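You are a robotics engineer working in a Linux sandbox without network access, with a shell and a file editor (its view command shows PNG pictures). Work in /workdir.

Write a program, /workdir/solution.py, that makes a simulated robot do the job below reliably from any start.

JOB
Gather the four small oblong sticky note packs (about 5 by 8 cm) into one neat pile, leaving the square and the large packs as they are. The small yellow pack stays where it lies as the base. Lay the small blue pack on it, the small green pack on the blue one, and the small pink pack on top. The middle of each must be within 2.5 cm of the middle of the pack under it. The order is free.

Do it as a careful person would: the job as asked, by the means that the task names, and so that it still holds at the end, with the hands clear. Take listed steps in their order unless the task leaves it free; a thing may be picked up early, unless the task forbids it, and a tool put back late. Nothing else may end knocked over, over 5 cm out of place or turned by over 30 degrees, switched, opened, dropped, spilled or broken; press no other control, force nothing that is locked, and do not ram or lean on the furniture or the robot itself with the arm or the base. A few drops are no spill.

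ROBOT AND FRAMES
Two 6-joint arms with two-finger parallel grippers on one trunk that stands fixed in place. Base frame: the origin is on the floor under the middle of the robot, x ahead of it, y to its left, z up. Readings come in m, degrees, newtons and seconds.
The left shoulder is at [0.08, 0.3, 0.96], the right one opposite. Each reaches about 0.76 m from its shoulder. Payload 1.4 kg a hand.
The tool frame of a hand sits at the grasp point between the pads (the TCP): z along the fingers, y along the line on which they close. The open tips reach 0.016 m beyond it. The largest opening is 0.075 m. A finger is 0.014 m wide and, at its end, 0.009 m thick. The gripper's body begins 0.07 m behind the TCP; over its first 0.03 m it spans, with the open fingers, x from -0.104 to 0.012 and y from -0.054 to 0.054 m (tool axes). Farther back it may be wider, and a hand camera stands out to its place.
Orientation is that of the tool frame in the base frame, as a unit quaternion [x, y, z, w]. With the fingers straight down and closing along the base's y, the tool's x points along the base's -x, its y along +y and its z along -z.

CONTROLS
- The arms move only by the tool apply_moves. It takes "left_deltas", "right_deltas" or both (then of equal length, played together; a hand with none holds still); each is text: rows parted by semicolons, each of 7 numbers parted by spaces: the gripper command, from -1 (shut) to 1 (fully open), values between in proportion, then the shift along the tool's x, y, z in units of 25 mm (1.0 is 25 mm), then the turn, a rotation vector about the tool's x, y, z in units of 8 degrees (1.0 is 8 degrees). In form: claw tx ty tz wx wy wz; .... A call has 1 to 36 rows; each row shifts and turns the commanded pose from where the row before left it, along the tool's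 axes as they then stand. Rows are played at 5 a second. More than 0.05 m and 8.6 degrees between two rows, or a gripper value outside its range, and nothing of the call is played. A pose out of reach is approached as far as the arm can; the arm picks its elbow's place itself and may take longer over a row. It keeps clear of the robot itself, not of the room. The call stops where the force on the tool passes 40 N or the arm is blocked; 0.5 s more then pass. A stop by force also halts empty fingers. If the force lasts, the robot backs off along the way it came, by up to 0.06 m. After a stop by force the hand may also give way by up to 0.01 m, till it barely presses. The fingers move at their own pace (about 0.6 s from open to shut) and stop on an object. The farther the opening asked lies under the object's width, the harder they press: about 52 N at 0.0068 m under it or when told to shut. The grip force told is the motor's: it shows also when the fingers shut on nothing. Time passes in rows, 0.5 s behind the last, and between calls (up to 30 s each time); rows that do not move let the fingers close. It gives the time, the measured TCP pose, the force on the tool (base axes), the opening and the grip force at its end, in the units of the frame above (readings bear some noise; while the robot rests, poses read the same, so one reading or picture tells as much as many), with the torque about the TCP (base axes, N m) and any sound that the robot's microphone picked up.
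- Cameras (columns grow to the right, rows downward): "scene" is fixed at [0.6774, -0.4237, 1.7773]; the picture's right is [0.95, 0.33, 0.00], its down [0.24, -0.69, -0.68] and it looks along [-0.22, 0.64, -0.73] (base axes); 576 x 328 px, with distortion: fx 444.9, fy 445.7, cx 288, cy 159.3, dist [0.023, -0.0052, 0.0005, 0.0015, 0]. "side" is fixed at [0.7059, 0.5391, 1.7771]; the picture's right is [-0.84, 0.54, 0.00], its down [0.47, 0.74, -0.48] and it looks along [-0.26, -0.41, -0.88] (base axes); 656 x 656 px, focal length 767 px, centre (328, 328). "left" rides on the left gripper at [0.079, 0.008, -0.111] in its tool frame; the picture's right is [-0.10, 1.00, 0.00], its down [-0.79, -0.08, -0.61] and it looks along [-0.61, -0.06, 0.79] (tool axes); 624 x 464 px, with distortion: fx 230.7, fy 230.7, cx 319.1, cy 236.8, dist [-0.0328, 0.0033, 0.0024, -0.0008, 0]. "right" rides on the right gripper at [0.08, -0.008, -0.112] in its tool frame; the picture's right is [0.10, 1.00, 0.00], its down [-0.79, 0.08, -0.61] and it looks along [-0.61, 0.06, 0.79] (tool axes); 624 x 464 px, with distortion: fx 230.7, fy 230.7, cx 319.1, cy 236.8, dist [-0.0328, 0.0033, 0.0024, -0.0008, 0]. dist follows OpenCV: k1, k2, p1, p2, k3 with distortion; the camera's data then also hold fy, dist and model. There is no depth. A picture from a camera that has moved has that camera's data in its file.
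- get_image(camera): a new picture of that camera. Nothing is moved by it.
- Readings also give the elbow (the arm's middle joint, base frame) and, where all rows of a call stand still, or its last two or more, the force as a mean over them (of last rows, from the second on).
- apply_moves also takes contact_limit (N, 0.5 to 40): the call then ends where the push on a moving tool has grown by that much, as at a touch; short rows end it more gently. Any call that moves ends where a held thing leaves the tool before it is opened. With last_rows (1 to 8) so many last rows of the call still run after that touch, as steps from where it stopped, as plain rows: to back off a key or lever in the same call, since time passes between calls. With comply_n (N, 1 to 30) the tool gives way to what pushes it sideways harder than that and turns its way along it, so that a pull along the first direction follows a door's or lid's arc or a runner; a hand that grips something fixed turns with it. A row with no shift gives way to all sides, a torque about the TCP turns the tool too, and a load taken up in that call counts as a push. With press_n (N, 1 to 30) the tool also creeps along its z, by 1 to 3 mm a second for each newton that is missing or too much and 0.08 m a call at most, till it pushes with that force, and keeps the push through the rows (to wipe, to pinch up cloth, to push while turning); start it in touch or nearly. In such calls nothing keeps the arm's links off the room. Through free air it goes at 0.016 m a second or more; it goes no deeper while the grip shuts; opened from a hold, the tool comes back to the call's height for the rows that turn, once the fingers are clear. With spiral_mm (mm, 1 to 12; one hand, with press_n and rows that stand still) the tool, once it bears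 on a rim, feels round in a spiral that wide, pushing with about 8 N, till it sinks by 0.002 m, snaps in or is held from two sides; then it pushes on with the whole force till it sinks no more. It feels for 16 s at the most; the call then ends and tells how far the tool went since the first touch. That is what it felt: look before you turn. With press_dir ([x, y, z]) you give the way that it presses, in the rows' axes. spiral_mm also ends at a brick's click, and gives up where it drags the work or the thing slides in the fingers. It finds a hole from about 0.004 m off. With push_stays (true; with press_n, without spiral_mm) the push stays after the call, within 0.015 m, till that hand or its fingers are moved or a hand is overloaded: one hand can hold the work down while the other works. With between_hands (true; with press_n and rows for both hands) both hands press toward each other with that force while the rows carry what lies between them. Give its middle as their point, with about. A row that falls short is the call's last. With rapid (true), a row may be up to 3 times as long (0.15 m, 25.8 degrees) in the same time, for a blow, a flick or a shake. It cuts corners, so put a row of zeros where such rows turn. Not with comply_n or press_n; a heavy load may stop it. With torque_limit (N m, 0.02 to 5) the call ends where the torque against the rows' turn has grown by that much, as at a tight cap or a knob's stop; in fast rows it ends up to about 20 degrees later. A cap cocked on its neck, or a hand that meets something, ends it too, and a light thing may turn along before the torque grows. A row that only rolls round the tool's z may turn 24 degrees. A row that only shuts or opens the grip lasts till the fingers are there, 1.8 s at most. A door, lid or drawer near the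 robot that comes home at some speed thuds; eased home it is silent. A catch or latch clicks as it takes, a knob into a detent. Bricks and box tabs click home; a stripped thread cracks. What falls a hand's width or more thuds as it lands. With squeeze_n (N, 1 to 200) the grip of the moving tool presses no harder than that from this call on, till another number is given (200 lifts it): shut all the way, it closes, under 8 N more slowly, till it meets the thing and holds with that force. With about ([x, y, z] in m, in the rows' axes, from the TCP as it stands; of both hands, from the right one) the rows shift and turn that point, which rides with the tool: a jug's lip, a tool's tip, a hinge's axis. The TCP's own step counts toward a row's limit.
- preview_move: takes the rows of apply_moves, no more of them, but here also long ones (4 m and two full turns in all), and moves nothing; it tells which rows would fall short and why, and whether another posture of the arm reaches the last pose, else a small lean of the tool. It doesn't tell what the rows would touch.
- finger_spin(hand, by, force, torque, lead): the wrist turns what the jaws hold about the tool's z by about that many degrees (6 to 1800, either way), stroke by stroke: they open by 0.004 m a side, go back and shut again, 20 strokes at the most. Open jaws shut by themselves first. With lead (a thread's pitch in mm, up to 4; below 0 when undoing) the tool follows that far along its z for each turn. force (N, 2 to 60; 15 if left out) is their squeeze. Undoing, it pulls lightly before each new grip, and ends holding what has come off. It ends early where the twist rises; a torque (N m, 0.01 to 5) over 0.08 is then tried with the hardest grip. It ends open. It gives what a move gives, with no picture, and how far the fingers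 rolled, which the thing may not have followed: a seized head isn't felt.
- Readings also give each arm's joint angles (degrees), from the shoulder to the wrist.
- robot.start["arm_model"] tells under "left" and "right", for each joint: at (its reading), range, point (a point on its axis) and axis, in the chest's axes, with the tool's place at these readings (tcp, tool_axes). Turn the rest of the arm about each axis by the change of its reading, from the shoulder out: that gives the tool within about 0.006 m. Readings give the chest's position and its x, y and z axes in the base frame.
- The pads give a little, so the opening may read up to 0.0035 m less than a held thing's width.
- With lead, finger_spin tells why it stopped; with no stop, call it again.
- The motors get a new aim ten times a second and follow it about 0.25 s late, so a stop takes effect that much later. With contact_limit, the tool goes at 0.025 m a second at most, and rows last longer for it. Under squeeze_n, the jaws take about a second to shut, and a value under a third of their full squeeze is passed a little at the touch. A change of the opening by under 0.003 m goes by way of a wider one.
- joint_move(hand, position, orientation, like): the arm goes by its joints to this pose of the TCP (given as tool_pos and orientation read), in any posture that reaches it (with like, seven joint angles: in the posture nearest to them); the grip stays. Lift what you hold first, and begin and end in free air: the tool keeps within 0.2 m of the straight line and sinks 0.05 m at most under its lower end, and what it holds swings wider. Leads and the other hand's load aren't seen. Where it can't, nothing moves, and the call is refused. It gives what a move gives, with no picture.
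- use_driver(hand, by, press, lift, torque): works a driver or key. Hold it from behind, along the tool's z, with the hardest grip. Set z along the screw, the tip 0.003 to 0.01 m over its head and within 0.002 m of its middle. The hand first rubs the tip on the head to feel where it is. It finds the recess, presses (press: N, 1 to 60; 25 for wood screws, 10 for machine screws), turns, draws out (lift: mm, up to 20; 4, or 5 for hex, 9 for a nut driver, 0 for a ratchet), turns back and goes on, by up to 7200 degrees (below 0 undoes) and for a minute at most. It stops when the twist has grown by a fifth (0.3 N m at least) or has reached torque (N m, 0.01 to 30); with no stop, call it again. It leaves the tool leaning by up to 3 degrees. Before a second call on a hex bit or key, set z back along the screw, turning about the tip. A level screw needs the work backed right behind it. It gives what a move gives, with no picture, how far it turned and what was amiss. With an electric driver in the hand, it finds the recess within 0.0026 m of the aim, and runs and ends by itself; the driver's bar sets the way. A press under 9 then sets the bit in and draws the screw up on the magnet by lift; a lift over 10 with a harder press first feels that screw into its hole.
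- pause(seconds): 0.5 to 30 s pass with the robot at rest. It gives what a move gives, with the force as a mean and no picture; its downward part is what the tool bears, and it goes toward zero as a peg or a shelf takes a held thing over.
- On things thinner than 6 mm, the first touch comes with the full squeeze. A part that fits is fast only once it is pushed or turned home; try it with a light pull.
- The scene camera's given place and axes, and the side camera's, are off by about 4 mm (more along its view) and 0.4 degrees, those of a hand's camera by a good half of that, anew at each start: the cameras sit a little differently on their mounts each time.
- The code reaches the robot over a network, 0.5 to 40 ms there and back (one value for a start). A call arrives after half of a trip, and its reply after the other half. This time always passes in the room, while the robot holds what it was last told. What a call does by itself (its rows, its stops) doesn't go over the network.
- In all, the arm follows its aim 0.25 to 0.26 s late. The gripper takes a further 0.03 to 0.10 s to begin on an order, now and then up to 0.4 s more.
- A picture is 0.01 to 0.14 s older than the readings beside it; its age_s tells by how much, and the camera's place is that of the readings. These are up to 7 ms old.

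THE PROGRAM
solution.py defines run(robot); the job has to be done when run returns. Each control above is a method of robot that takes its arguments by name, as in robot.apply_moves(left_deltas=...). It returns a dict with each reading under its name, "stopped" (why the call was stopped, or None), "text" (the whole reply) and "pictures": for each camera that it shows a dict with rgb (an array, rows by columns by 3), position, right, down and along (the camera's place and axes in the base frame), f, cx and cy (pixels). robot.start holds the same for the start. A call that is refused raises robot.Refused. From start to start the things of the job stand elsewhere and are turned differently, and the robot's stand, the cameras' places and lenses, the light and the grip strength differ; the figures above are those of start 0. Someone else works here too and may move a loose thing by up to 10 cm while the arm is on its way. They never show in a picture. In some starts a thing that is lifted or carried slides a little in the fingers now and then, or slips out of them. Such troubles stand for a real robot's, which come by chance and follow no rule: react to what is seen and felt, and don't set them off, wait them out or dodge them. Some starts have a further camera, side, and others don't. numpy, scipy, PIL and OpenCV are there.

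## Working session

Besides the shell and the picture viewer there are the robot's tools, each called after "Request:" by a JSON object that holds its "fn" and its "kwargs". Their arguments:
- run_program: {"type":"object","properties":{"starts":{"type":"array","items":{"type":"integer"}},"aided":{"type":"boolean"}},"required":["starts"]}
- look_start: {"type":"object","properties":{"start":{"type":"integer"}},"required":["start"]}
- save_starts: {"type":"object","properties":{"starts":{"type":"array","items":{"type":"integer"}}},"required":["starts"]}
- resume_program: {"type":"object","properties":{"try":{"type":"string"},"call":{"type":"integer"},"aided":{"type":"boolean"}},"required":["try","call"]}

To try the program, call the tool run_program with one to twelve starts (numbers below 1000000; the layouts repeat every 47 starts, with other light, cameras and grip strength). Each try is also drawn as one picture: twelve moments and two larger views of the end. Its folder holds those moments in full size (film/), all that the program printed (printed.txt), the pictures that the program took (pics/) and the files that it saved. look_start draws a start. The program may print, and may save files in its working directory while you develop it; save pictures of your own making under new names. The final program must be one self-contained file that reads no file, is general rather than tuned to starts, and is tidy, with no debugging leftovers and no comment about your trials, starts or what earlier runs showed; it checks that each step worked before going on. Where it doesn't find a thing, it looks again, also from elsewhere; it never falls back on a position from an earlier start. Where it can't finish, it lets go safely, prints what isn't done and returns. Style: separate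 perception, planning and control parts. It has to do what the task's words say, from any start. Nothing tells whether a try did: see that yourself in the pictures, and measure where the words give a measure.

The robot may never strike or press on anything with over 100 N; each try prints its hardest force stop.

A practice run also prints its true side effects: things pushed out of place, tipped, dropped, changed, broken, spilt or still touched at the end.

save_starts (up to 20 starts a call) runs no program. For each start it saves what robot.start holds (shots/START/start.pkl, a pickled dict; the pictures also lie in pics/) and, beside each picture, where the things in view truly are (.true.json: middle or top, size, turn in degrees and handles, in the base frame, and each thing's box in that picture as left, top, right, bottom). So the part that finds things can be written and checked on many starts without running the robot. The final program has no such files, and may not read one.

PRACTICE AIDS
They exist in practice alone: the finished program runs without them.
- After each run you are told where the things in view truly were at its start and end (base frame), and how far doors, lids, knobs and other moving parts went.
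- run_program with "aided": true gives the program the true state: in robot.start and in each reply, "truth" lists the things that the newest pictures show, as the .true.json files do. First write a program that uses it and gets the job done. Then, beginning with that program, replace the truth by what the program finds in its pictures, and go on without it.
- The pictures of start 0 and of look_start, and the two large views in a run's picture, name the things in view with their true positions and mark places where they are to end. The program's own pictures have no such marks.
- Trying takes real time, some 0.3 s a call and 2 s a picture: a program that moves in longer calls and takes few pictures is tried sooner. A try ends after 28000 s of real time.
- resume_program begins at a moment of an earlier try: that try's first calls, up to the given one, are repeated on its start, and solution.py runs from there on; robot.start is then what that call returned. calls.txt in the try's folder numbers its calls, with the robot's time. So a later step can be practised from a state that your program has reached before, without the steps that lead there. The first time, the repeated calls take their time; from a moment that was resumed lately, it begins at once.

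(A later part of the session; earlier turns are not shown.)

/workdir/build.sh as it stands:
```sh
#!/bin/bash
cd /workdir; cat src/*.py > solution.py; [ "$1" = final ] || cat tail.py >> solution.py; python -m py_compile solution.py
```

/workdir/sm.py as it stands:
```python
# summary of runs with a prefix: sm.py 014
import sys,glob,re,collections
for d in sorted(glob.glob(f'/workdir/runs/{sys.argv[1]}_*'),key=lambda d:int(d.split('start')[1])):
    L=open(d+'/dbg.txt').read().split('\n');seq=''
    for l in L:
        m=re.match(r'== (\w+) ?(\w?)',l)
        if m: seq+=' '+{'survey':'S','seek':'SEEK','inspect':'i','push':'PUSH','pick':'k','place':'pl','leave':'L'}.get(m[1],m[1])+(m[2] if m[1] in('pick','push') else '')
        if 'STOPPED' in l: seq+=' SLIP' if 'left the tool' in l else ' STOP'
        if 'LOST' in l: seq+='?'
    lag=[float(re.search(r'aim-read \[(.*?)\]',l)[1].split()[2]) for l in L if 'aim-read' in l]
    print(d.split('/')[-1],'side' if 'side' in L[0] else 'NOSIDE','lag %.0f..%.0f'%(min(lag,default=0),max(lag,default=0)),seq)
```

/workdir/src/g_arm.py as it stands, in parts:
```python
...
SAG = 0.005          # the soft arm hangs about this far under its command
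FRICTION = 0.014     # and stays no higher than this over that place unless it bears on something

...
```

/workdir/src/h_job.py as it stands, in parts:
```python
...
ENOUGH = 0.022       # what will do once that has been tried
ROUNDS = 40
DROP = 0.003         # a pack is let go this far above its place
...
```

Request:
{"fn": "run_program", "kwargs": {"starts": [0,3,5,27], "aided": true}}

```text
start 0: the program ran to its end; ended at 150 s after 112 calls; force stops 0; side effects: none; picture: runs/014_start0/film.png
truly, at the start (base frame, m): small sticky note pack middle [0.531, 0.244, 0.925], turned 0.0 degrees; small sticky note pack middle [0.642, 0.382, 0.925], turned -82.0 degrees; small sticky note pack middle [0.546, 0.113, 0.925], turned -79.0 degrees; small sticky note pack middle [0.544, 0.385, 0.925], turned -90.0 degrees; bottle cap middle [0.545, 0.301, 0.826], turned -91.0 degrees; bottle cap middle [0.545, 0.238, 0.826], turned -89.0 degrees; bottle cap middle [0.545, 0.365, 0.826], turned -87.0 degrees; bottle cap middle [0.545, 0.174, 0.826], turned -94.0 degrees; bottle cap middle [0.597, 0.258, 0.826], turned -90.0 degrees; rice wine bottle middle [0.545, 0.301, 0.731], turned -91.0 degrees; bottle cap middle [0.597, 0.193, 0.826], turned -86.0 degrees; rice wine bottle middle [0.545, 0.238, 0.731], turned -89.0 degrees; rice wine bottle middle [0.545, 0.365, 0.731], turned -87.0 degrees; bottle cap middle [0.545, 0.111, 0.826], turned -85.0 degrees; rice wine bottle middle [0.545, 0.174, 0.731], turned -94.0 degrees; rice wine bottle middle [0.597, 0.258, 0.731], turned -90.0 degrees
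truly, at the end (base frame, m): small sticky note pack middle [0.647, 0.385, 0.935], turned 50.0 degrees; small sticky note pack middle [0.643, 0.383, 0.925], turned -82.0 degrees; small sticky note pack middle [0.647, 0.385, 0.945], turned 43.0 degrees; small sticky note pack middle [0.651, 0.392, 0.956], turned -137.0 degrees; extra large sticky note pack middle [0.585, 0.536, 0.925], turned -73.0 degrees; large sticky note pack middle [0.577, 0.56, 0.935], turned -82.0 degrees; bottle cap middle [0.545, 0.301, 0.826], turned -91.0 degrees; large sticky note pack middle [0.737, 0.394, 0.925], turned -84.0 degrees; bottle cap middle [0.545, 0.238, 0.826], turned -89.0 degrees; bottle cap middle [0.597, 0.258, 0.826], turned -90.0 degrees; large sticky note pack middle [0.743, 0.279, 0.935], turned -90.0 degrees; large sticky note pack middle [0.738, 0.272, 0.925], turned -85.0 degrees; square sticky note pack middle [0.691, 0.55, 0.925], turned -105.0 degrees; face mask pouch middle [0.593, -0.296, 1.001], turned -98.0 degrees; bottle cap middle [0.597, 0.193, 0.826], turned -86.0 degrees; bottle cap middle [0.545, 0.174, 0.826], turned -94.0 degrees
The four small packs are piled: yellow, blue, green, pink.

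start 3: the program ran to its end; ended at 123 s after 86 calls; force stops 0; side effects: none; picture: runs/014_start3/film.png
truly, at the start (base frame, m): small sticky note pack middle [0.607, 0.195, 0.925], turned 75.0 degrees; small sticky note pack middle [0.692, 0.332, 0.925], turned -82.0 degrees; small sticky note pack middle [0.576, 0.074, 0.925], turned 80.0 degrees; small sticky note pack middle [0.582, 0.339, 0.925], turned -67.0 degrees; bottle cap middle [0.595, 0.251, 0.826], turned -91.0 degrees; bottle cap middle [0.595, 0.188, 0.826], turned -89.0 degrees; face mask pouch middle [0.636, -0.238, 1.003], turned -94.0 degrees; face mask pouch middle [0.643, -0.346, 1.001], turned -98.0 degrees; rice wine bottle middle [0.595, 0.315, 0.731], turned -87.0 degrees; rice wine bottle middle [0.595, 0.251, 0.731], turned -91.0 degrees; bottle cap middle [0.595, 0.124, 0.826], turned -94.0 degrees; bottle cap middle [0.647, 0.208, 0.826], turned -90.0 degrees; rice wine bottle middle [0.595, 0.188, 0.731], turned -89.0 degrees; bottle cap middle [0.647, 0.143, 0.826], turned -86.0 degrees; lid middle [0.61, 0.435, 0.722], turned -100.0 degrees; extra large sticky note pack middle [0.635, 0.486, 0.925], turned -73.0 degrees
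truly, at the end (base frame, m): small sticky note pack middle [0.695, 0.334, 0.935], turned -10.0 degrees; small sticky note pack middle [0.692, 0.332, 0.925], turned -82.0 degrees; small sticky note pack middle [0.7, 0.332, 0.945], turned 170.0 degrees; small sticky note pack middle [0.702, 0.33, 0.956], turned -10.0 degrees; extra large sticky note pack middle [0.635, 0.486, 0.925], turned -73.0 degrees; large sticky note pack middle [0.627, 0.51, 0.935], turned -82.0 degrees; bottle cap middle [0.595, 0.251, 0.826], turned -91.0 degrees; face mask pouch middle [0.636, -0.238, 1.003], turned -94.0 degrees; face mask pouch middle [0.643, -0.346, 1.001], turned -98.0 degrees; bottle cap middle [0.595, 0.188, 0.826], turned -89.0 degrees; bottle cap middle [0.647, 0.208, 0.826], turned -90.0 degrees; large sticky note pack middle [0.787, 0.344, 0.925], turned -84.0 degrees; face mask pouch middle [0.687, -0.221, 0.998], turned -92.0 degrees; large sticky note pack middle [0.793, 0.229, 0.935], turned -90.0 degrees; bottle cap middle [0.595, -0.066, 0.826], turned -86.0 degrees; large sticky note pack middle [0.788, 0.222, 0.925], turned -85.0 degrees
The four small packs are piled: yellow, blue, green, pink.

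start 5: the program ran to its end; ended at 107 s after 77 calls; force stops 0; side effects: none; picture: runs/014_start5/film.png
truly, at the start (base frame, m): small sticky note pack middle [0.478, 0.192, 0.925], turned -126.0 degrees; small sticky note pack middle [0.584, 0.301, 0.925], turned -16.0 degrees; small sticky note pack middle [0.479, 0.097, 0.925], turned 168.0 degrees; small sticky note pack middle [0.494, 0.335, 0.925], turned -90.0 degrees; bottle cap middle [0.495, 0.315, 0.826], turned -87.0 degrees; bottle cap middle [0.495, 0.251, 0.826], turned -91.0 degrees; bottle cap middle [0.495, 0.188, 0.826], turned -89.0 degrees; face mask pouch middle [0.536, -0.238, 1.003], turned -94.0 degrees; face mask pouch middle [0.543, -0.346, 1.001], turned -98.0 degrees; rice wine bottle middle [0.495, 0.315, 0.731], turned -87.0 degrees; rice wine bottle middle [0.495, 0.251, 0.731], turned -91.0 degrees; bottle cap middle [0.547, 0.208, 0.826], turned -90.0 degrees; bottle cap middle [0.495, 0.124, 0.826], turned -94.0 degrees; rice wine bottle middle [0.495, 0.188, 0.731], turned -89.0 degrees; bottle cap middle [0.547, 0.143, 0.826], turned -86.0 degrees; extra large sticky note pack middle [0.535, 0.486, 0.925], turned -73.0 degrees
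truly, at the end (base frame, m): small sticky note pack middle [0.585, 0.307, 0.935], turned 166.0 degrees; small sticky note pack middle [0.584, 0.301, 0.925], turned -16.0 degrees; small sticky note pack middle [0.585, 0.308, 0.945], turned 167.0 degrees; small sticky note pack middle [0.583, 0.304, 0.956], turned -11.0 degrees; extra large sticky note pack middle [0.535, 0.486, 0.925], turned -73.0 degrees; large sticky note pack middle [0.687, 0.344, 0.925], turned -84.0 degrees; bottle cap middle [0.495, 0.251, 0.826], turned -91.0 degrees; large sticky note pack middle [0.693, 0.229, 0.935], turned -90.0 degrees; large sticky note pack middle [0.527, 0.51, 0.935], turned -82.0 degrees; large sticky note pack middle [0.688, 0.222, 0.925], turned -85.0 degrees; face mask pouch middle [0.536, -0.238, 1.003], turned -94.0 degrees; face mask pouch middle [0.543, -0.346, 1.001], turned -98.0 degrees; bottle cap middle [0.547, 0.208, 0.826], turned -90.0 degrees; bottle cap middle [0.495, 0.188, 0.826], turned -89.0 degrees; square sticky note pack middle [0.641, 0.5, 0.925], turned -105.0 degrees; bottle cap middle [0.547, 0.143, 0.826], turned -86.0 degrees
The four small packs are piled: yellow, blue, green, pink.

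start 27: the program ran to its end; ended at 108 s after 73 calls; force stops 0; side effects: none; picture: runs/014_start27/film.png
truly, at the start (base frame, m): small sticky note pack middle [0.522, -0.256, 0.925], turned 80.0 degrees; small sticky note pack middle [0.689, -0.219, 0.925], turned -127.0 degrees; small sticky note pack middle [0.488, -0.364, 0.925], turned -36.0 degrees; small sticky note pack middle [0.608, -0.142, 0.925], turned 83.0 degrees; bottle cap middle [0.428, -0.342, 0.826], turned -130.0 degrees; bottle cap middle [0.384, -0.387, 0.826], turned -135.0 degrees; bottle cap middle [0.473, -0.297, 0.826], turned -139.0 degrees; bottle cap middle [0.339, -0.432, 0.826], turned -131.0 degrees; bottle cap middle [0.478, -0.366, 0.826], turned -135.0 degrees; bottle cap middle [0.518, -0.252, 0.826], turned -134.0 degrees; rice wine bottle middle [0.429, -0.342, 0.731], turned -130.0 degrees; rice wine bottle middle [0.384, -0.387, 0.731], turned -135.0 degrees; bottle cap middle [0.524, -0.321, 0.826], turned -131.0 degrees; rice wine bottle middle [0.473, -0.297, 0.731], turned -139.0 degrees; rice wine bottle middle [0.339, -0.432, 0.731], turned -131.0 degrees; square sticky note pack middle [0.427, -0.471, 0.925], turned -138.0 degrees
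truly, at the end (base frame, m): small sticky note pack middle [0.691, -0.221, 0.935], turned 25.0 degrees; small sticky note pack middle [0.689, -0.219, 0.925], turned -127.0 degrees; small sticky note pack middle [0.691, -0.221, 0.945], turned 20.0 degrees; small sticky note pack middle [0.698, -0.225, 0.956], turned 8.0 degrees; bottle cap middle [0.518, -0.252, 0.826], turned -134.0 degrees; large sticky note pack middle [0.688, -0.363, 0.935], turned -135.0 degrees; large sticky note pack middle [0.679, -0.365, 0.925], turned -130.0 degrees; bottle cap middle [0.569, -0.275, 0.826], turned -135.0 degrees; bottle cap middle [0.563, -0.208, 0.826], turned -136.0 degrees; bottle cap middle [0.473, -0.297, 0.826], turned -139.0 degrees; bottle cap middle [0.524, -0.321, 0.826], turned -131.0 degrees; large sticky note pack middle [0.589, -0.463, 0.936], turned -139.0 degrees; large sticky note pack middle [0.582, -0.458, 0.925], turned -138.0 degrees; bottle cap middle [0.608, -0.163, 0.826], turned -132.0 degrees; bottle cap middle [0.478, -0.366, 0.826], turned -135.0 degrees; bottle cap middle [0.428, -0.342, 0.826], turned -130.0 degrees
The four small packs are piled: yellow, blue, green, pink.
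```

```bash
cd /workdir && python sm.py 014; grep -h chart runs/014*/dbg.txt
```

```text
014_start0 side lag -14..7  S kb pl i kg pl SLIP i kg pl SLIP i kg pl i kg pl i kp pl i i L
014_start3 side lag -12..8  S PUSHb kb pl i kg pl i kp pl i i L
014_start5 side lag -12..5  S kb pl i kg pl i kp pl i i L
014_start27 side lag -12..9  S kb pl i kg pl i kp pl i i L
    chart 0.9360 mount [ 3.9 -1.2 -5.1] ('0.9227', 'y[649 381 -0 y-83 l0] b[531 244 -0 y-1 l0] g[545 111 -0 y-80 l0] p[549 384 -0 y89 l0]') 15.5s
    chart 0.9479 mount [2.4 0.3 1.2] ('0.9246', 'y[689 -220 0 y54 l0] b[518 -253 0 y81 l0] g[487 -362 0 y-36 l0] p[597 -140 0 y84 l0]') 21.0s
    chart 0.9401 mount [ 1.5 -1.5 -4.8] ('0.9222', 'y[693 343 0 y-84 l0] b[599 207 0 y74 l0] g[563 92 0 y77 l0] p[581 353 0 y-69 l0]') 18.9s
    chart 0.9639 mount [-3.3 -2.1  3.3] ('0.9237', 'y[580 309 0 y-15 l0] b[474 196 0 y54 l0] g[470 102 0 y-12 l0] p[493 337 0 y90 l0]') 18.1s
```

View /workdir/runs/014_start0/film.png

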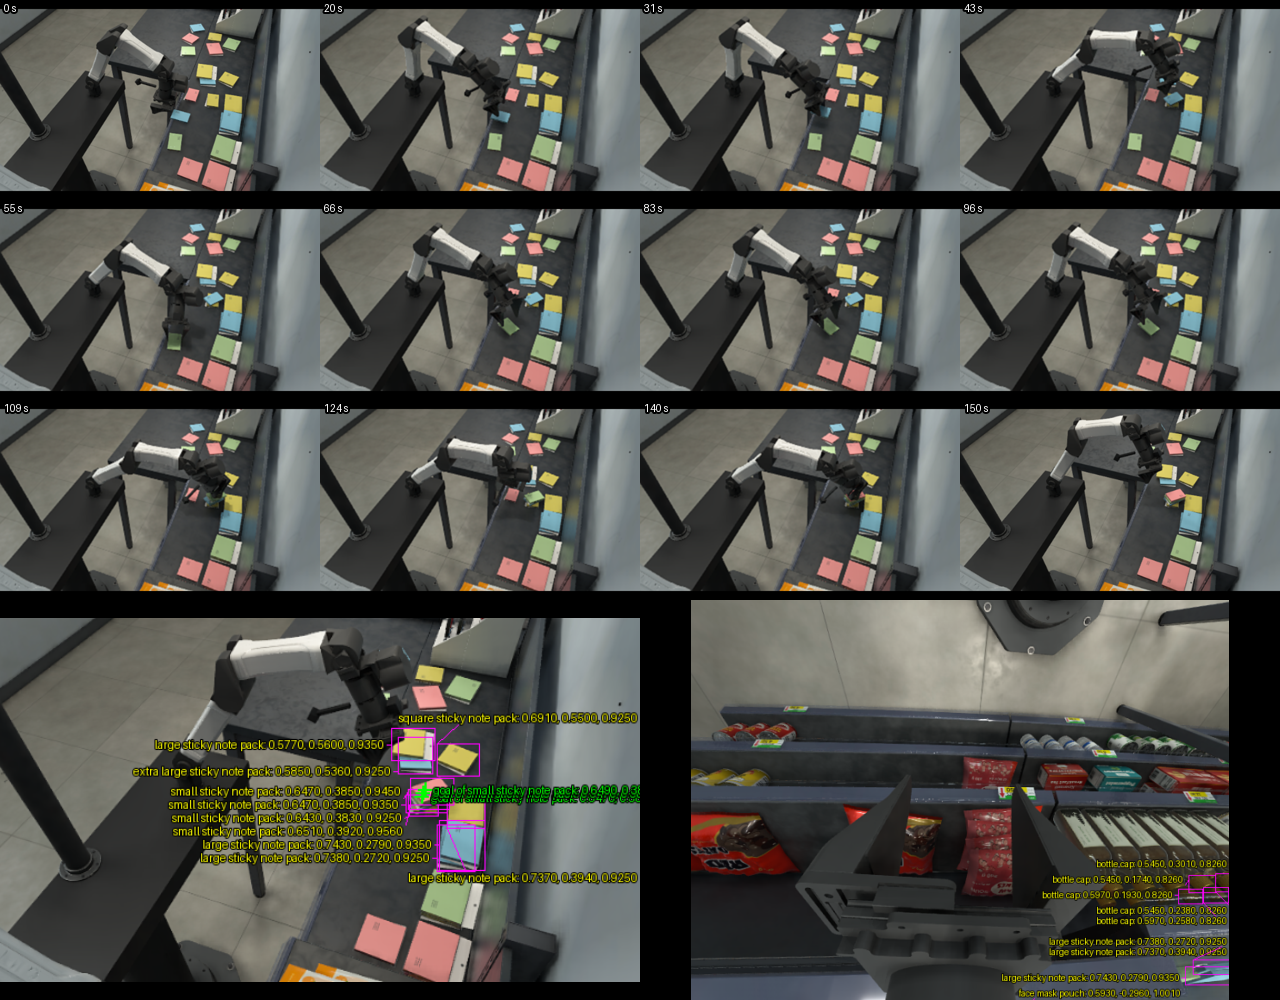

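```bash
cd /workdir && awk '/== pick g/{f=1} f' runs/014_start0/dbg.txt | sed -E 's/ off \[[^]]*\] \[[^]]*\]//; s/ F \[.*//' | grep -v '^       true' | cut -c1-150 | sed -n '8,62p'
```

```text
        . 1 (545 110 0.6 h-78 t47) aim-read [-0.5 -2.5  1.8]
     lower (545 109 1.5 h-78 t48) at (545 110 0.6 h-78 t47) gap 74.6 sl 47 t53
        . 1 (544 110 2.1 h-78 t47) aim-read [ 0.5 -2.6  0.3]
     set_opening 0.0000 at (544 110 2.1 h-78 t47) gap 52.2 sl 48 t55
== place .
        . 5 (544 111 51.8 h-78 t48) aim-read [ 0.  -0.5 -5.5]
        . 22 (593 241 42.1 h-19 t46) aim-read [ 0.  0. -5.]
    STOPPED stopped in row 13 (left hand): the held thing left the tool; the commanded pose is now the measured one (593 241 42.1 h-19 t46) 0.0 [-2.1,
== inspect g[594 240 40 y-19 l1]
        . 3 (548 246 62.8 h-7 t35) aim-read [ 1.1 -1.1  1.1]
    look 7 None at (546 243 63.3 h-7 t35) y[651 383 -0 y-84 l0] p[549 385 -0 y89 l0] b[649 384 10 y49 l0] g[578 202 0 y-34 l0]   3.4s
   plan_grasp -> ((578 202 1.5 h-32 t48) 0.0750) 0.1s
== pick g[578 202 0 y-34 l0] (578 202 1.5 h-32 t48) 0.0750
        . 6 (579 203 54.1 h-33 t49) aim-read [ -0.5  -0.1 -10. ]
    look 8 at (579 202 54.5 h-33 t48) y[651 383 -0 y-84 l0]? p[549 385 -0 y89 l0]? b[649 384 10 y49 l0] g[579 203 0 y-34 l0]   1.9s
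        . 2 (579 202 38.1 h-33 t48) aim-read [ -0.    0.4 -11. ]
    look 9 at (578 203 38.3 h-33 t48) y[651 383 -0 y-84 l0]? p[549 385 -0 y89 l0]? b[649 384 10 y49 l0]? g[579 203 0 y-34 l0]   1.9s
        . 3 (580 203 26.3 h-33 t49) aim-read [ -1.1   0.1 -13.7]
        . 1 (579 203 20.8 h-33 t49) aim-read [ -1.1  -0.1 -13.2]
        . 1 (578 203 14.9 h-33 t49) aim-read [ -0.1  -0.  -12.3]
        . 1 (579 203 10.7 h-33 t49) aim-read [ -0.8  -0.2 -13.1]
        . 1 (578 203 4.6 h-33 t49) aim-read [  0.1  -0.3 -12. ]
        . 1 (579 203 1.4 h-33 t49) aim-read [ -0.5  -0.1 -12.9]
     lower (579 203 1.5 h-32 t48) at (579 203 1.4 h-33 t49) gap 75.0 sl 109 t71
        . 1 (580 203 1.4 h-33 t49) aim-read [ -1.3  -0.4 -12.9]
     set_opening 0.0000 at (580 203 1.4 h-33 t49) gap 52.7 sl 109 t72
== place .
        . 6 (579 202 41.0 h-33 t48) aim-read [ 0.  0. -5.]
    STOPPED stopped in row 6 (left hand): the held thing left the tool; the commanded pose is now the measured one (579 202 41.0 h-33 t48) 0.0 [-0.4, 
== inspect g[578 203 40 y-33 l1]
        . 5 (535 213 68.9 h-11 t36) aim-read [-1.2 -1.7 -4.8]
    look 10 None at (535 213 69.1 h-11 t36) y[651 383 -0 y-84 l0] p[549 385 -0 y89 l0] b[649 384 10 y49 l0] g[579 202 0 y-33 l0]   2.8s
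   plan_grasp -> ((579 202 1.5 h-31 t48) 0.0750) 0.1s
== pick g[579 202 0 y-33 l0] (579 202 1.5 h-31 t48) 0.0750
        . 5 (579 201 57.8 h-31 t49) aim-read [ -0.2   0.5 -13.7]
    look 11 at (580 200 57.5 h-31 t49) y[651 383 -0 y-84 l0]? p[549 385 -0 y89 l0]? b[649 383 10 y49 l0] g[579 202 0 y-33 l0]   1.9s
        . 2 (579 201 39.0 h-31 t49) aim-read [  0.6   1.1 -12. ]
    look 12 at (579 201 38.8 h-31 t48) y[651 383 -0 y-84 l0]? p[549 385 -0 y89 l0]? b[649 383 10 y50 l0] g[579 202 0 y-33 l0]   2.0s
        . 3 (579 202 24.6 h-31 t48) aim-read [ -0.5   0.2 -12. ]
        . 1 (579 202 19.9 h-31 t48) aim-read [ -0.1  -0.1 -12.3]
        . 1 (578 202 14.6 h-31 t48) aim-read [  0.2  -0.5 -12. ]
        . 1 (578 202 9.4 h-31 t48) aim-read [  0.4   0.  -11.8]
        . 1 (579 202 5.7 h-31 t48) aim-read [ -0.4   0.2 -13.1]
        . 1 (578 201 0.7 h-31 t48) aim-read [  0.2   0.7 -13.1]
     lower (579 202 1.5 h-31 t48) at (578 201 0.7 h-31 t48) gap 75.2 sl 111 t86
        . 1 (581 201 1.5 h-31 t49) aim-read [ -2.    0.7 -13.8]
     set_opening 0.0000 at (581 201 1.5 h-31 t49) gap 52.4 sl 111 t88
== place .
        . 6 (581 201 43.6 h-31 t48) aim-read [-0.6  0.8  2.1]
== inspect g[579 202 42 y-31 l1]
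        . 5 (536 210 69.3 h-11 t36) aim-read [-0.5  0.2 -5.2]
    look 13 None at (535 210 69.8 h-11 t36) y[651 383 -0 y-83 l0] p[549 385 -0 y89 l0] b[649 383 10 y50 l0] g[580 200 0 y-31 l0]   4.0s
   plan_grasp -> ((580 200 1.5 h-29 t48) 0.0750) 0.1s
== pick g[580 200 0 y-31 l0] (580 200 1.5 h-29 t48) 0.0750
        . 4 (579 200 55.9 h-29 t49) aim-read [  0.9   0.1 -11.8]
```

```bash
cd /workdir && sed -i 's/^FRICTION = 0.014/FRICTION = 0.019/' src/g_arm.py && sed -i 's/^ROUNDS = 40/ROUNDS = 60/' src/h_job.py && ./build.sh
```

```text
(no output)
```

Request:
{"fn": "run_program", "kwargs": {"starts": [2,4,6,7,8,17,22,28], "aided": true}}

```text
start 2: the program ran to its end; ended at 105 s after 71 calls; force stops 0; side effects: none; picture: runs/015_start2/film.png
truly, at the start (base frame, m): small sticky note pack middle [0.57, 0.201, 0.925], turned 75.0 degrees; small sticky note pack middle [0.642, 0.303, 0.925], turned -98.0 degrees; small sticky note pack middle [0.533, 0.055, 0.925], turned 1.0 degrees; small sticky note pack middle [0.544, 0.335, 0.925], turned -90.0 degrees; bottle cap middle [0.545, 0.315, 0.826], turned -87.0 degrees; bottle cap middle [0.545, 0.251, 0.826], turned -91.0 degrees; bottle cap middle [0.545, 0.188, 0.826], turned -89.0 degrees; bottle cap middle [0.597, 0.208, 0.826], turned -90.0 degrees; rice wine bottle middle [0.545, 0.315, 0.731], turned -87.0 degrees; rice wine bottle middle [0.545, 0.251, 0.731], turned -91.0 degrees; bottle cap middle [0.545, 0.124, 0.826], turned -94.0 degrees; rice wine bottle middle [0.545, 0.188, 0.731], turned -89.0 degrees; bottle cap middle [0.597, 0.143, 0.826], turned -86.0 degrees; lid middle [0.56, 0.435, 0.722], turned -100.0 degrees; extra large sticky note pack middle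 [0.585, 0.486, 0.925], turned -73.0 degrees; large sticky note pack middle [0.577, 0.51, 0.935], turned -82.0 degrees
truly, at the end (base frame, m): small sticky note pack middle [0.647, 0.304, 0.935], turned 42.0 degrees; small sticky note pack middle [0.642, 0.303, 0.925], turned -98.0 degrees; small sticky note pack middle [0.647, 0.303, 0.945], turned 40.0 degrees; small sticky note pack middle [0.648, 0.307, 0.956], turned -145.0 degrees; bottle cap middle [0.545, 0.315, 0.826], turned -87.0 degrees; bottle cap middle [0.545, 0.251, 0.826], turned -91.0 degrees; extra large sticky note pack middle [0.585, 0.486, 0.925], turned -73.0 degrees; large sticky note pack middle [0.577, 0.51, 0.935], turned -82.0 degrees; bottle cap middle [0.545, 0.188, 0.826], turned -89.0 degrees; large sticky note pack middle [0.737, 0.344, 0.925], turned -84.0 degrees; bottle cap middle [0.597, 0.208, 0.826], turned -90.0 degrees; large sticky note pack middle [0.743, 0.229, 0.935], turned -90.0 degrees; large sticky note pack middle [0.738, 0.222, 0.925], turned -85.0 degrees; bottle cap middle [0.597, 0.143, 0.826], turned -86.0 degrees; bottle cap middle [0.545, 0.124, 0.826], turned -94.0 degrees; square sticky note pack middle [0.691, 0.5, 0.925], turned -105.0 degrees
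The four small packs are piled: yellow, blue, green, pink.

start 4: the program ran to its end; ended at 129 s after 97 calls; force stops 0; side effects: none; picture: runs/015_start4/film.png
truly, at the start (base frame, m): small sticky note pack middle [0.599, 0.182, 0.925], turned 5.0 degrees; small sticky note pack middle [0.692, 0.332, 0.925], turned -82.0 degrees; small sticky note pack middle [0.59, -0.013, 0.925], turned -86.0 degrees; small sticky note pack middle [0.592, 0.343, 0.925], turned 27.0 degrees; bottle cap middle [0.595, 0.315, 0.826], turned -87.0 degrees; bottle cap middle [0.595, 0.251, 0.826], turned -91.0 degrees; bottle cap middle [0.595, 0.188, 0.826], turned -89.0 degrees; face mask pouch middle [0.636, -0.238, 1.003], turned -94.0 degrees; face mask pouch middle [0.643, -0.346, 1.001], turned -98.0 degrees; rice wine bottle middle [0.595, 0.315, 0.731], turned -87.0 degrees; rice wine bottle middle [0.595, 0.251, 0.731], turned -91.0 degrees; bottle cap middle [0.595, 0.124, 0.826], turned -94.0 degrees; bottle cap middle [0.647, 0.208, 0.826], turned -90.0 degrees; rice wine bottle middle [0.595, 0.188, 0.731], turned -89.0 degrees; lid middle [0.61, 0.435, 0.722], turned -100.0 degrees; bottle cap middle [0.647, 0.143, 0.826], turned -86.0 degrees
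truly, at the end (base frame, m): small sticky note pack middle [0.7, 0.334, 0.935], turned -7.0 degrees; small sticky note pack middle [0.692, 0.333, 0.925], turned -82.0 degrees; small sticky note pack middle [0.694, 0.334, 0.945], turned 0.0 degrees; small sticky note pack middle [0.7, 0.331, 0.956], turned 0.0 degrees; extra large sticky note pack middle [0.635, 0.486, 0.925], turned -73.0 degrees; large sticky note pack middle [0.627, 0.51, 0.935], turned -82.0 degrees; bottle cap middle [0.595, 0.251, 0.826], turned -91.0 degrees; face mask pouch middle [0.636, -0.238, 1.003], turned -94.0 degrees; face mask pouch middle [0.643, -0.346, 1.001], turned -98.0 degrees; bottle cap middle [0.595, 0.188, 0.826], turned -89.0 degrees; bottle cap middle [0.647, 0.208, 0.826], turned -90.0 degrees; large sticky note pack middle [0.787, 0.344, 0.925], turned -84.0 degrees; face mask pouch middle [0.687, -0.221, 0.998], turned -92.0 degrees; large sticky note pack middle [0.793, 0.229, 0.935], turned -90.0 degrees; bottle cap middle [0.595, -0.066, 0.826], turned -86.0 degrees; square sticky note pack middle [0.741, 0.5, 0.925], turned -105.0 degrees
The four small packs are piled: yellow, blue, green, pink.

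start 6: the program ran to its end; ended at 101 s after 68 calls; force stops 0; side effects: none; picture: runs/015_start6/film.png
truly, at the start (base frame, m): small sticky note pack middle [0.553, 0.179, 0.925], turned 2.0 degrees; small sticky note pack middle [0.642, 0.332, 0.925], turned -82.0 degrees; small sticky note pack middle [0.539, 0.098, 0.925], turned 19.0 degrees; small sticky note pack middle [0.54, 0.342, 0.925], turned -49.0 degrees; bottle cap middle [0.545, 0.315, 0.826], turned -87.0 degrees; bottle cap middle [0.545, 0.251, 0.826], turned -91.0 degrees; bottle cap middle [0.545, 0.188, 0.826], turned -89.0 degrees; bottle cap middle [0.597, 0.208, 0.826], turned -90.0 degrees; rice wine bottle middle [0.545, 0.315, 0.731], turned -87.0 degrees; rice wine bottle middle [0.545, 0.251, 0.731], turned -91.0 degrees; bottle cap middle [0.545, 0.124, 0.826], turned -94.0 degrees; rice wine bottle middle [0.545, 0.188, 0.731], turned -89.0 degrees; bottle cap middle [0.597, 0.143, 0.826], turned -86.0 degrees; lid middle [0.56, 0.435, 0.722], turned -100.0 degrees; extra large sticky note pack middle [0.585, 0.486, 0.925], turned -73.0 degrees; large sticky note pack middle [0.577, 0.51, 0.935], turned -82.0 degrees
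truly, at the end (base frame, m): small sticky note pack middle [0.653, 0.335, 0.935], turned -39.0 degrees; small sticky note pack middle [0.642, 0.333, 0.925], turned -82.0 degrees; small sticky note pack middle [0.648, 0.333, 0.945], turned -39.0 degrees; small sticky note pack middle [0.654, 0.331, 0.956], turned -38.0 degrees; extra large sticky note pack middle [0.585, 0.486, 0.925], turned -73.0 degrees; large sticky note pack middle [0.577, 0.51, 0.935], turned -82.0 degrees; bottle cap middle [0.545, 0.315, 0.826], turned -87.0 degrees; bottle cap middle [0.545, 0.251, 0.826], turned -91.0 degrees; large sticky note pack middle [0.737, 0.344, 0.925], turned -84.0 degrees; large sticky note pack middle [0.743, 0.229, 0.935], turned -90.0 degrees; bottle cap middle [0.597, 0.208, 0.826], turned -90.0 degrees; bottle cap middle [0.545, 0.188, 0.826], turned -89.0 degrees; large sticky note pack middle [0.738, 0.222, 0.925], turned -85.0 degrees; square sticky note pack middle [0.691, 0.5, 0.925], turned -105.0 degrees; face mask pouch middle [0.586, -0.238, 1.003], turned -94.0 degrees; face mask pouch middle [0.593, -0.346, 1.001], turned -98.0 degrees
The four small packs are piled: yellow, blue, green, pink.

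start 7: the program ran to its end; ended at 133 s after 90 calls; force stops 0; side effects: none; picture: runs/015_start7/film.png
truly, at the start (base frame, m): small sticky note pack middle [0.525, 0.197, 0.925], turned 109.0 degrees; small sticky note pack middle [0.572, 0.332, 0.925], turned 88.0 degrees; small sticky note pack middle [0.503, 0.074, 0.925], turned -160.0 degrees; small sticky note pack middle [0.494, 0.335, 0.925], turned -90.0 degrees; bottle cap middle [0.495, 0.315, 0.826], turned -87.0 degrees; bottle cap middle [0.495, 0.251, 0.826], turned -91.0 degrees; bottle cap middle [0.495, 0.188, 0.826], turned -89.0 degrees; face mask pouch middle [0.536, -0.238, 1.003], turned -94.0 degrees; face mask pouch middle [0.543, -0.346, 1.001], turned -98.0 degrees; rice wine bottle middle [0.495, 0.315, 0.731], turned -87.0 degrees; rice wine bottle middle [0.495, 0.251, 0.731], turned -91.0 degrees; bottle cap middle [0.495, 0.124, 0.826], turned -94.0 degrees; bottle cap middle [0.547, 0.208, 0.826], turned -90.0 degrees; rice wine bottle middle [0.495, 0.188, 0.731], turned -89.0 degrees; bottle cap middle [0.547, 0.143, 0.826], turned -86.0 degrees; lid middle [0.51, 0.435, 0.722], turned -100.0 degrees
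truly, at the end (base frame, m): small sticky note pack middle [0.572, 0.333, 0.935], turned -106.0 degrees; small sticky note pack middle [0.575, 0.332, 0.925], turned 91.0 degrees; small sticky note pack middle [0.576, 0.334, 0.945], turned -107.0 degrees; small sticky note pack middle [0.57, 0.335, 0.956], turned -110.0 degrees; extra large sticky note pack middle [0.535, 0.486, 0.925], turned -73.0 degrees; large sticky note pack middle [0.527, 0.51, 0.935], turned -82.0 degrees; bottle cap middle [0.495, 0.315, 0.826], turned -87.0 degrees; large sticky note pack middle [0.687, 0.344, 0.925], turned -84.0 degrees; bottle cap middle [0.495, 0.251, 0.826], turned -91.0 degrees; face mask pouch middle [0.536, -0.238, 1.003], turned -94.0 degrees; face mask pouch middle [0.543, -0.346, 1.001], turned -98.0 degrees; large sticky note pack middle [0.693, 0.229, 0.935], turned -90.0 degrees; large sticky note pack middle [0.688, 0.222, 0.925], turned -85.0 degrees; square sticky note pack middle [0.641, 0.5, 0.925], turned -105.0 degrees; bottle cap middle [0.547, 0.208, 0.826], turned -90.0 degrees; bottle cap middle [0.495, 0.188, 0.826], turned -89.0 degrees
The four small packs are piled: yellow, blue, green, pink.

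start 8: the program ran to its end; ended at 128 s after 76 calls; force stops 0; side effects: none; picture: runs/015_start8/film.png
truly, at the start (base frame, m): small sticky note pack middle [0.544, 0.199, 0.925], turned -85.0 degrees; small sticky note pack middle [0.634, 0.313, 0.925], turned 90.0 degrees; small sticky note pack middle [0.583, 0.085, 0.925], turned -142.0 degrees; small sticky note pack middle [0.528, 0.329, 0.925], turned 110.0 degrees; bottle cap middle [0.545, 0.315, 0.826], turned -87.0 degrees; bottle cap middle [0.545, 0.251, 0.826], turned -91.0 degrees; bottle cap middle [0.545, 0.188, 0.826], turned -89.0 degrees; bottle cap middle [0.597, 0.208, 0.826], turned -90.0 degrees; rice wine bottle middle [0.545, 0.315, 0.731], turned -87.0 degrees; rice wine bottle middle [0.545, 0.251, 0.731], turned -91.0 degrees; bottle cap middle [0.545, 0.124, 0.826], turned -94.0 degrees; rice wine bottle middle [0.545, 0.188, 0.731], turned -89.0 degrees; bottle cap middle [0.597, 0.143, 0.826], turned -86.0 degrees; lid middle [0.56, 0.435, 0.722], turned -100.0 degrees; extra large sticky note pack middle [0.585, 0.486, 0.925], turned -73.0 degrees; large sticky note pack middle [0.577, 0.51, 0.935], turned -82.0 degrees
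truly, at the end (base frame, m): small sticky note pack middle [0.627, 0.31, 0.935], turned 45.0 degrees; small sticky note pack middle [0.634, 0.313, 0.925], turned 90.0 degrees; small sticky note pack middle [0.627, 0.311, 0.945], turned -140.0 degrees; small sticky note pack middle [0.626, 0.313, 0.956], turned -139.0 degrees; bottle cap middle [0.545, 0.315, 0.826], turned -87.0 degrees; extra large sticky note pack middle [0.585, 0.486, 0.925], turned -73.0 degrees; large sticky note pack middle [0.577, 0.51, 0.935], turned -82.0 degrees; bottle cap middle [0.545, 0.251, 0.826], turned -91.0 degrees; large sticky note pack middle [0.737, 0.344, 0.925], turned -84.0 degrees; bottle cap middle [0.545, 0.188, 0.826], turned -89.0 degrees; bottle cap middle [0.597, 0.208, 0.826], turned -90.0 degrees; large sticky note pack middle [0.743, 0.229, 0.935], turned -90.0 degrees; large sticky note pack middle [0.738, 0.222, 0.925], turned -85.0 degrees; square sticky note pack middle [0.691, 0.5, 0.925], turned -105.0 degrees; face mask pouch middle [0.586, -0.238, 1.003], turned -94.0 degrees; bottle cap middle [0.597, 0.143, 0.826], turned -86.0 degrees
The four small packs are piled: yellow, blue, green, pink.

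start 17: the program ran to its end; ended at 200 s after 143 calls; force stops 0; side effects: none; picture: runs/015_start17/film.png
truly, at the start (base frame, m): small sticky note pack middle [0.583, 0.172, 0.925], turned -160.0 degrees; small sticky note pack middle [0.679, 0.316, 0.925], turned 82.0 degrees; small sticky note pack middle [0.589, 0.021, 0.925], turned -110.0 degrees; small sticky note pack middle [0.584, 0.353, 0.925], turned 97.0 degrees; bottle cap middle [0.595, 0.315, 0.826], turned -87.0 degrees; bottle cap middle [0.595, 0.251, 0.826], turned -91.0 degrees; bottle cap middle [0.595, 0.188, 0.826], turned -89.0 degrees; face mask pouch middle [0.636, -0.238, 1.003], turned -94.0 degrees; face mask pouch middle [0.643, -0.346, 1.001], turned -98.0 degrees; rice wine bottle middle [0.595, 0.315, 0.731], turned -87.0 degrees; rice wine bottle middle [0.595, 0.251, 0.731], turned -91.0 degrees; bottle cap middle [0.595, 0.124, 0.826], turned -94.0 degrees; bottle cap middle [0.647, 0.208, 0.826], turned -90.0 degrees; rice wine bottle middle [0.595, 0.188, 0.731], turned -89.0 degrees; bottle cap middle [0.647, 0.143, 0.826], turned -86.0 degrees; lid middle [0.61, 0.435, 0.722], turned -100.0 degrees
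truly, at the end (base frame, m): small sticky note pack middle [0.675, 0.313, 0.935], turned -156.0 degrees; small sticky note pack middle [0.679, 0.309, 0.925], turned 79.0 degrees; small sticky note pack middle [0.668, 0.317, 0.945], turned 14.0 degrees; small sticky note pack middle [0.677, 0.313, 0.956], turned -170.0 degrees; bottle cap middle [0.595, 0.251, 0.826], turned -91.0 degrees; extra large sticky note pack middle [0.635, 0.486, 0.925], turned -73.0 degrees; large sticky note pack middle [0.627, 0.51, 0.935], turned -82.0 degrees; bottle cap middle [0.595, 0.188, 0.826], turned -89.0 degrees; bottle cap middle [0.647, 0.208, 0.826], turned -90.0 degrees; face mask pouch middle [0.636, -0.238, 1.003], turned -94.0 degrees; face mask pouch middle [0.643, -0.346, 1.001], turned -98.0 degrees; large sticky note pack middle [0.787, 0.344, 0.925], turned -84.0 degrees; bottle cap middle [0.595, 0.124, 0.826], turned -94.0 degrees; bottle cap middle [0.647, 0.143, 0.826], turned -86.0 degrees; large sticky note pack middle [0.793, 0.229, 0.935], turned -90.0 degrees; large sticky note pack middle [0.788, 0.222, 0.925], turned -85.0 degrees
The four small packs are piled: yellow, blue, green, pink.

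start 22: the program ran to its end; ended at 231 s after 151 calls; force stops 0; side effects: none; picture: runs/015_start22/film.png
truly, at the start (base frame, m): small sticky note pack middle [0.598, 0.184, 0.925], turned 74.0 degrees; small sticky note pack middle [0.692, 0.332, 0.925], turned -82.0 degrees; small sticky note pack middle [0.6, 0.076, 0.925], turned -139.0 degrees; small sticky note pack middle [0.578, 0.344, 0.925], turned -89.0 degrees; bottle cap middle [0.595, 0.315, 0.826], turned -87.0 degrees; bottle cap middle [0.595, 0.251, 0.826], turned -91.0 degrees; bottle cap middle [0.595, 0.188, 0.826], turned -89.0 degrees; face mask pouch middle [0.636, -0.238, 1.003], turned -94.0 degrees; rice wine bottle middle [0.595, 0.315, 0.731], turned -87.0 degrees; face mask pouch middle [0.643, -0.346, 1.001], turned -98.0 degrees; rice wine bottle middle [0.595, 0.251, 0.731], turned -91.0 degrees; bottle cap middle [0.595, 0.124, 0.826], turned -94.0 degrees; bottle cap middle [0.647, 0.208, 0.826], turned -90.0 degrees; rice wine bottle middle [0.595, 0.188, 0.731], turned -89.0 degrees; lid middle [0.61, 0.435, 0.722], turned -100.0 degrees; bottle cap middle [0.647, 0.143, 0.826], turned -86.0 degrees
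truly, at the end (base frame, m): small sticky note pack middle [0.698, 0.34, 0.935], turned -26.0 degrees; small sticky note pack middle [0.693, 0.331, 0.925], turned -82.0 degrees; small sticky note pack middle [0.7, 0.343, 0.945], turned 163.0 degrees; small sticky note pack middle [0.697, 0.341, 0.956], turned 172.0 degrees; extra large sticky note pack middle [0.635, 0.486, 0.925], turned -73.0 degrees; large sticky note pack middle [0.627, 0.51, 0.935], turned -82.0 degrees; bottle cap middle [0.595, 0.315, 0.826], turned -87.0 degrees; face mask pouch middle [0.636, -0.238, 1.003], turned -94.0 degrees; bottle cap middle [0.595, 0.251, 0.826], turned -91.0 degrees; face mask pouch middle [0.643, -0.346, 1.001], turned -98.0 degrees; large sticky note pack middle [0.787, 0.344, 0.925], turned -84.0 degrees; bottle cap middle [0.595, 0.188, 0.826], turned -89.0 degrees; bottle cap middle [0.647, 0.208, 0.826], turned -90.0 degrees; large sticky note pack middle [0.793, 0.229, 0.935], turned -90.0 degrees; large sticky note pack middle [0.788, 0.222, 0.925], turned -85.0 degrees; square sticky note pack middle [0.741, 0.5, 0.925], turned -105.0 degrees
The four small packs are piled: yellow, blue, green, pink.

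start 28: the program ran to its end; ended at 112 s after 77 calls; force stops 0; side effects: none; picture: runs/015_start28/film.png
truly, at the start (base frame, m): small sticky note pack middle [0.52, -0.281, 0.925], turned 126.0 degrees; small sticky note pack middle [0.689, -0.219, 0.925], turned -127.0 degrees; small sticky note pack middle [0.488, -0.377, 0.925], turned -25.0 degrees; small sticky note pack middle [0.608, -0.139, 0.925], turned -103.0 degrees; bottle cap middle [0.428, -0.342, 0.826], turned -130.0 degrees; bottle cap middle [0.384, -0.387, 0.826], turned -135.0 degrees; bottle cap middle [0.473, -0.297, 0.826], turned -139.0 degrees; bottle cap middle [0.339, -0.432, 0.826], turned -131.0 degrees; bottle cap middle [0.518, -0.252, 0.826], turned -134.0 degrees; rice wine bottle middle [0.429, -0.342, 0.731], turned -130.0 degrees; bottle cap middle [0.387, -0.458, 0.826], turned -138.0 degrees; rice wine bottle middle [0.384, -0.387, 0.731], turned -135.0 degrees; rice wine bottle middle [0.473, -0.297, 0.731], turned -139.0 degrees; rice wine bottle middle [0.339, -0.432, 0.731], turned -131.0 degrees; square sticky note pack middle [0.427, -0.471, 0.925], turned -138.0 degrees; bottle cap middle [0.563, -0.208, 0.826], turned -136.0 degrees
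truly, at the end (base frame, m): small sticky note pack middle [0.697, -0.215, 0.935], turned -167.0 degrees; small sticky note pack middle [0.689, -0.216, 0.925], turned -127.0 degrees; small sticky note pack middle [0.694, -0.217, 0.945], turned 15.0 degrees; small sticky note pack middle [0.692, -0.214, 0.956], turned -166.0 degrees; bottle cap middle [0.518, -0.252, 0.826], turned -134.0 degrees; bottle cap middle [0.563, -0.208, 0.826], turned -136.0 degrees; bottle cap middle [0.569, -0.275, 0.826], turned -135.0 degrees; bottle cap middle [0.473, -0.297, 0.826], turned -139.0 degrees; large sticky note pack middle [0.688, -0.363, 0.935], turned -135.0 degrees; large sticky note pack middle [0.679, -0.365, 0.925], turned -130.0 degrees; bottle cap middle [0.608, -0.163, 0.826], turned -132.0 degrees; large sticky note pack middle [0.589, -0.463, 0.936], turned -139.0 degrees; large sticky note pack middle [0.582, -0.458, 0.925], turned -138.0 degrees; bottle cap middle [0.428, -0.342, 0.826], turned -130.0 degrees; large sticky note pack middle [0.764, -0.278, 0.925], turned -129.0 degrees; square sticky note pack middle [0.427, -0.471, 0.925], turned -138.0 degrees
The four small packs are piled: yellow, blue, green, pink.
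```

```bash
cd /workdir && python sm.py 015
```

```text
015_start2 side lag -12..8  S kb pl i kg pl i kp pl i i L
015_start4 side lag -14..9  S kb pl i kg pl i kg pl i kp pl i i L
015_start6 side lag -17..11  S kb pl i kg pl i kp pl i i L
015_start7 side lag -13..5  S kb pl i kg pl i PUSHp kp pl i i L
015_start8 side lag -13..8  S kb pl i kg pl i kp pl SLIP i kp pl i i L
015_start17 side lag -28..14  S kb pl i PUSHg kg? SEEK kg i kg pl i PUSHp? SEEK kp i PUSHp kp pl i i L
015_start22 side lag -23..16  S PUSHb kb pl?? i kb SEEK kb SEEK kb pl i kg pl i kp pl SLIP i kp pl SLIP i kp pl i i L
015_start28 side lag -22..6  S kb pl i kg pl i kp pl i i L
```

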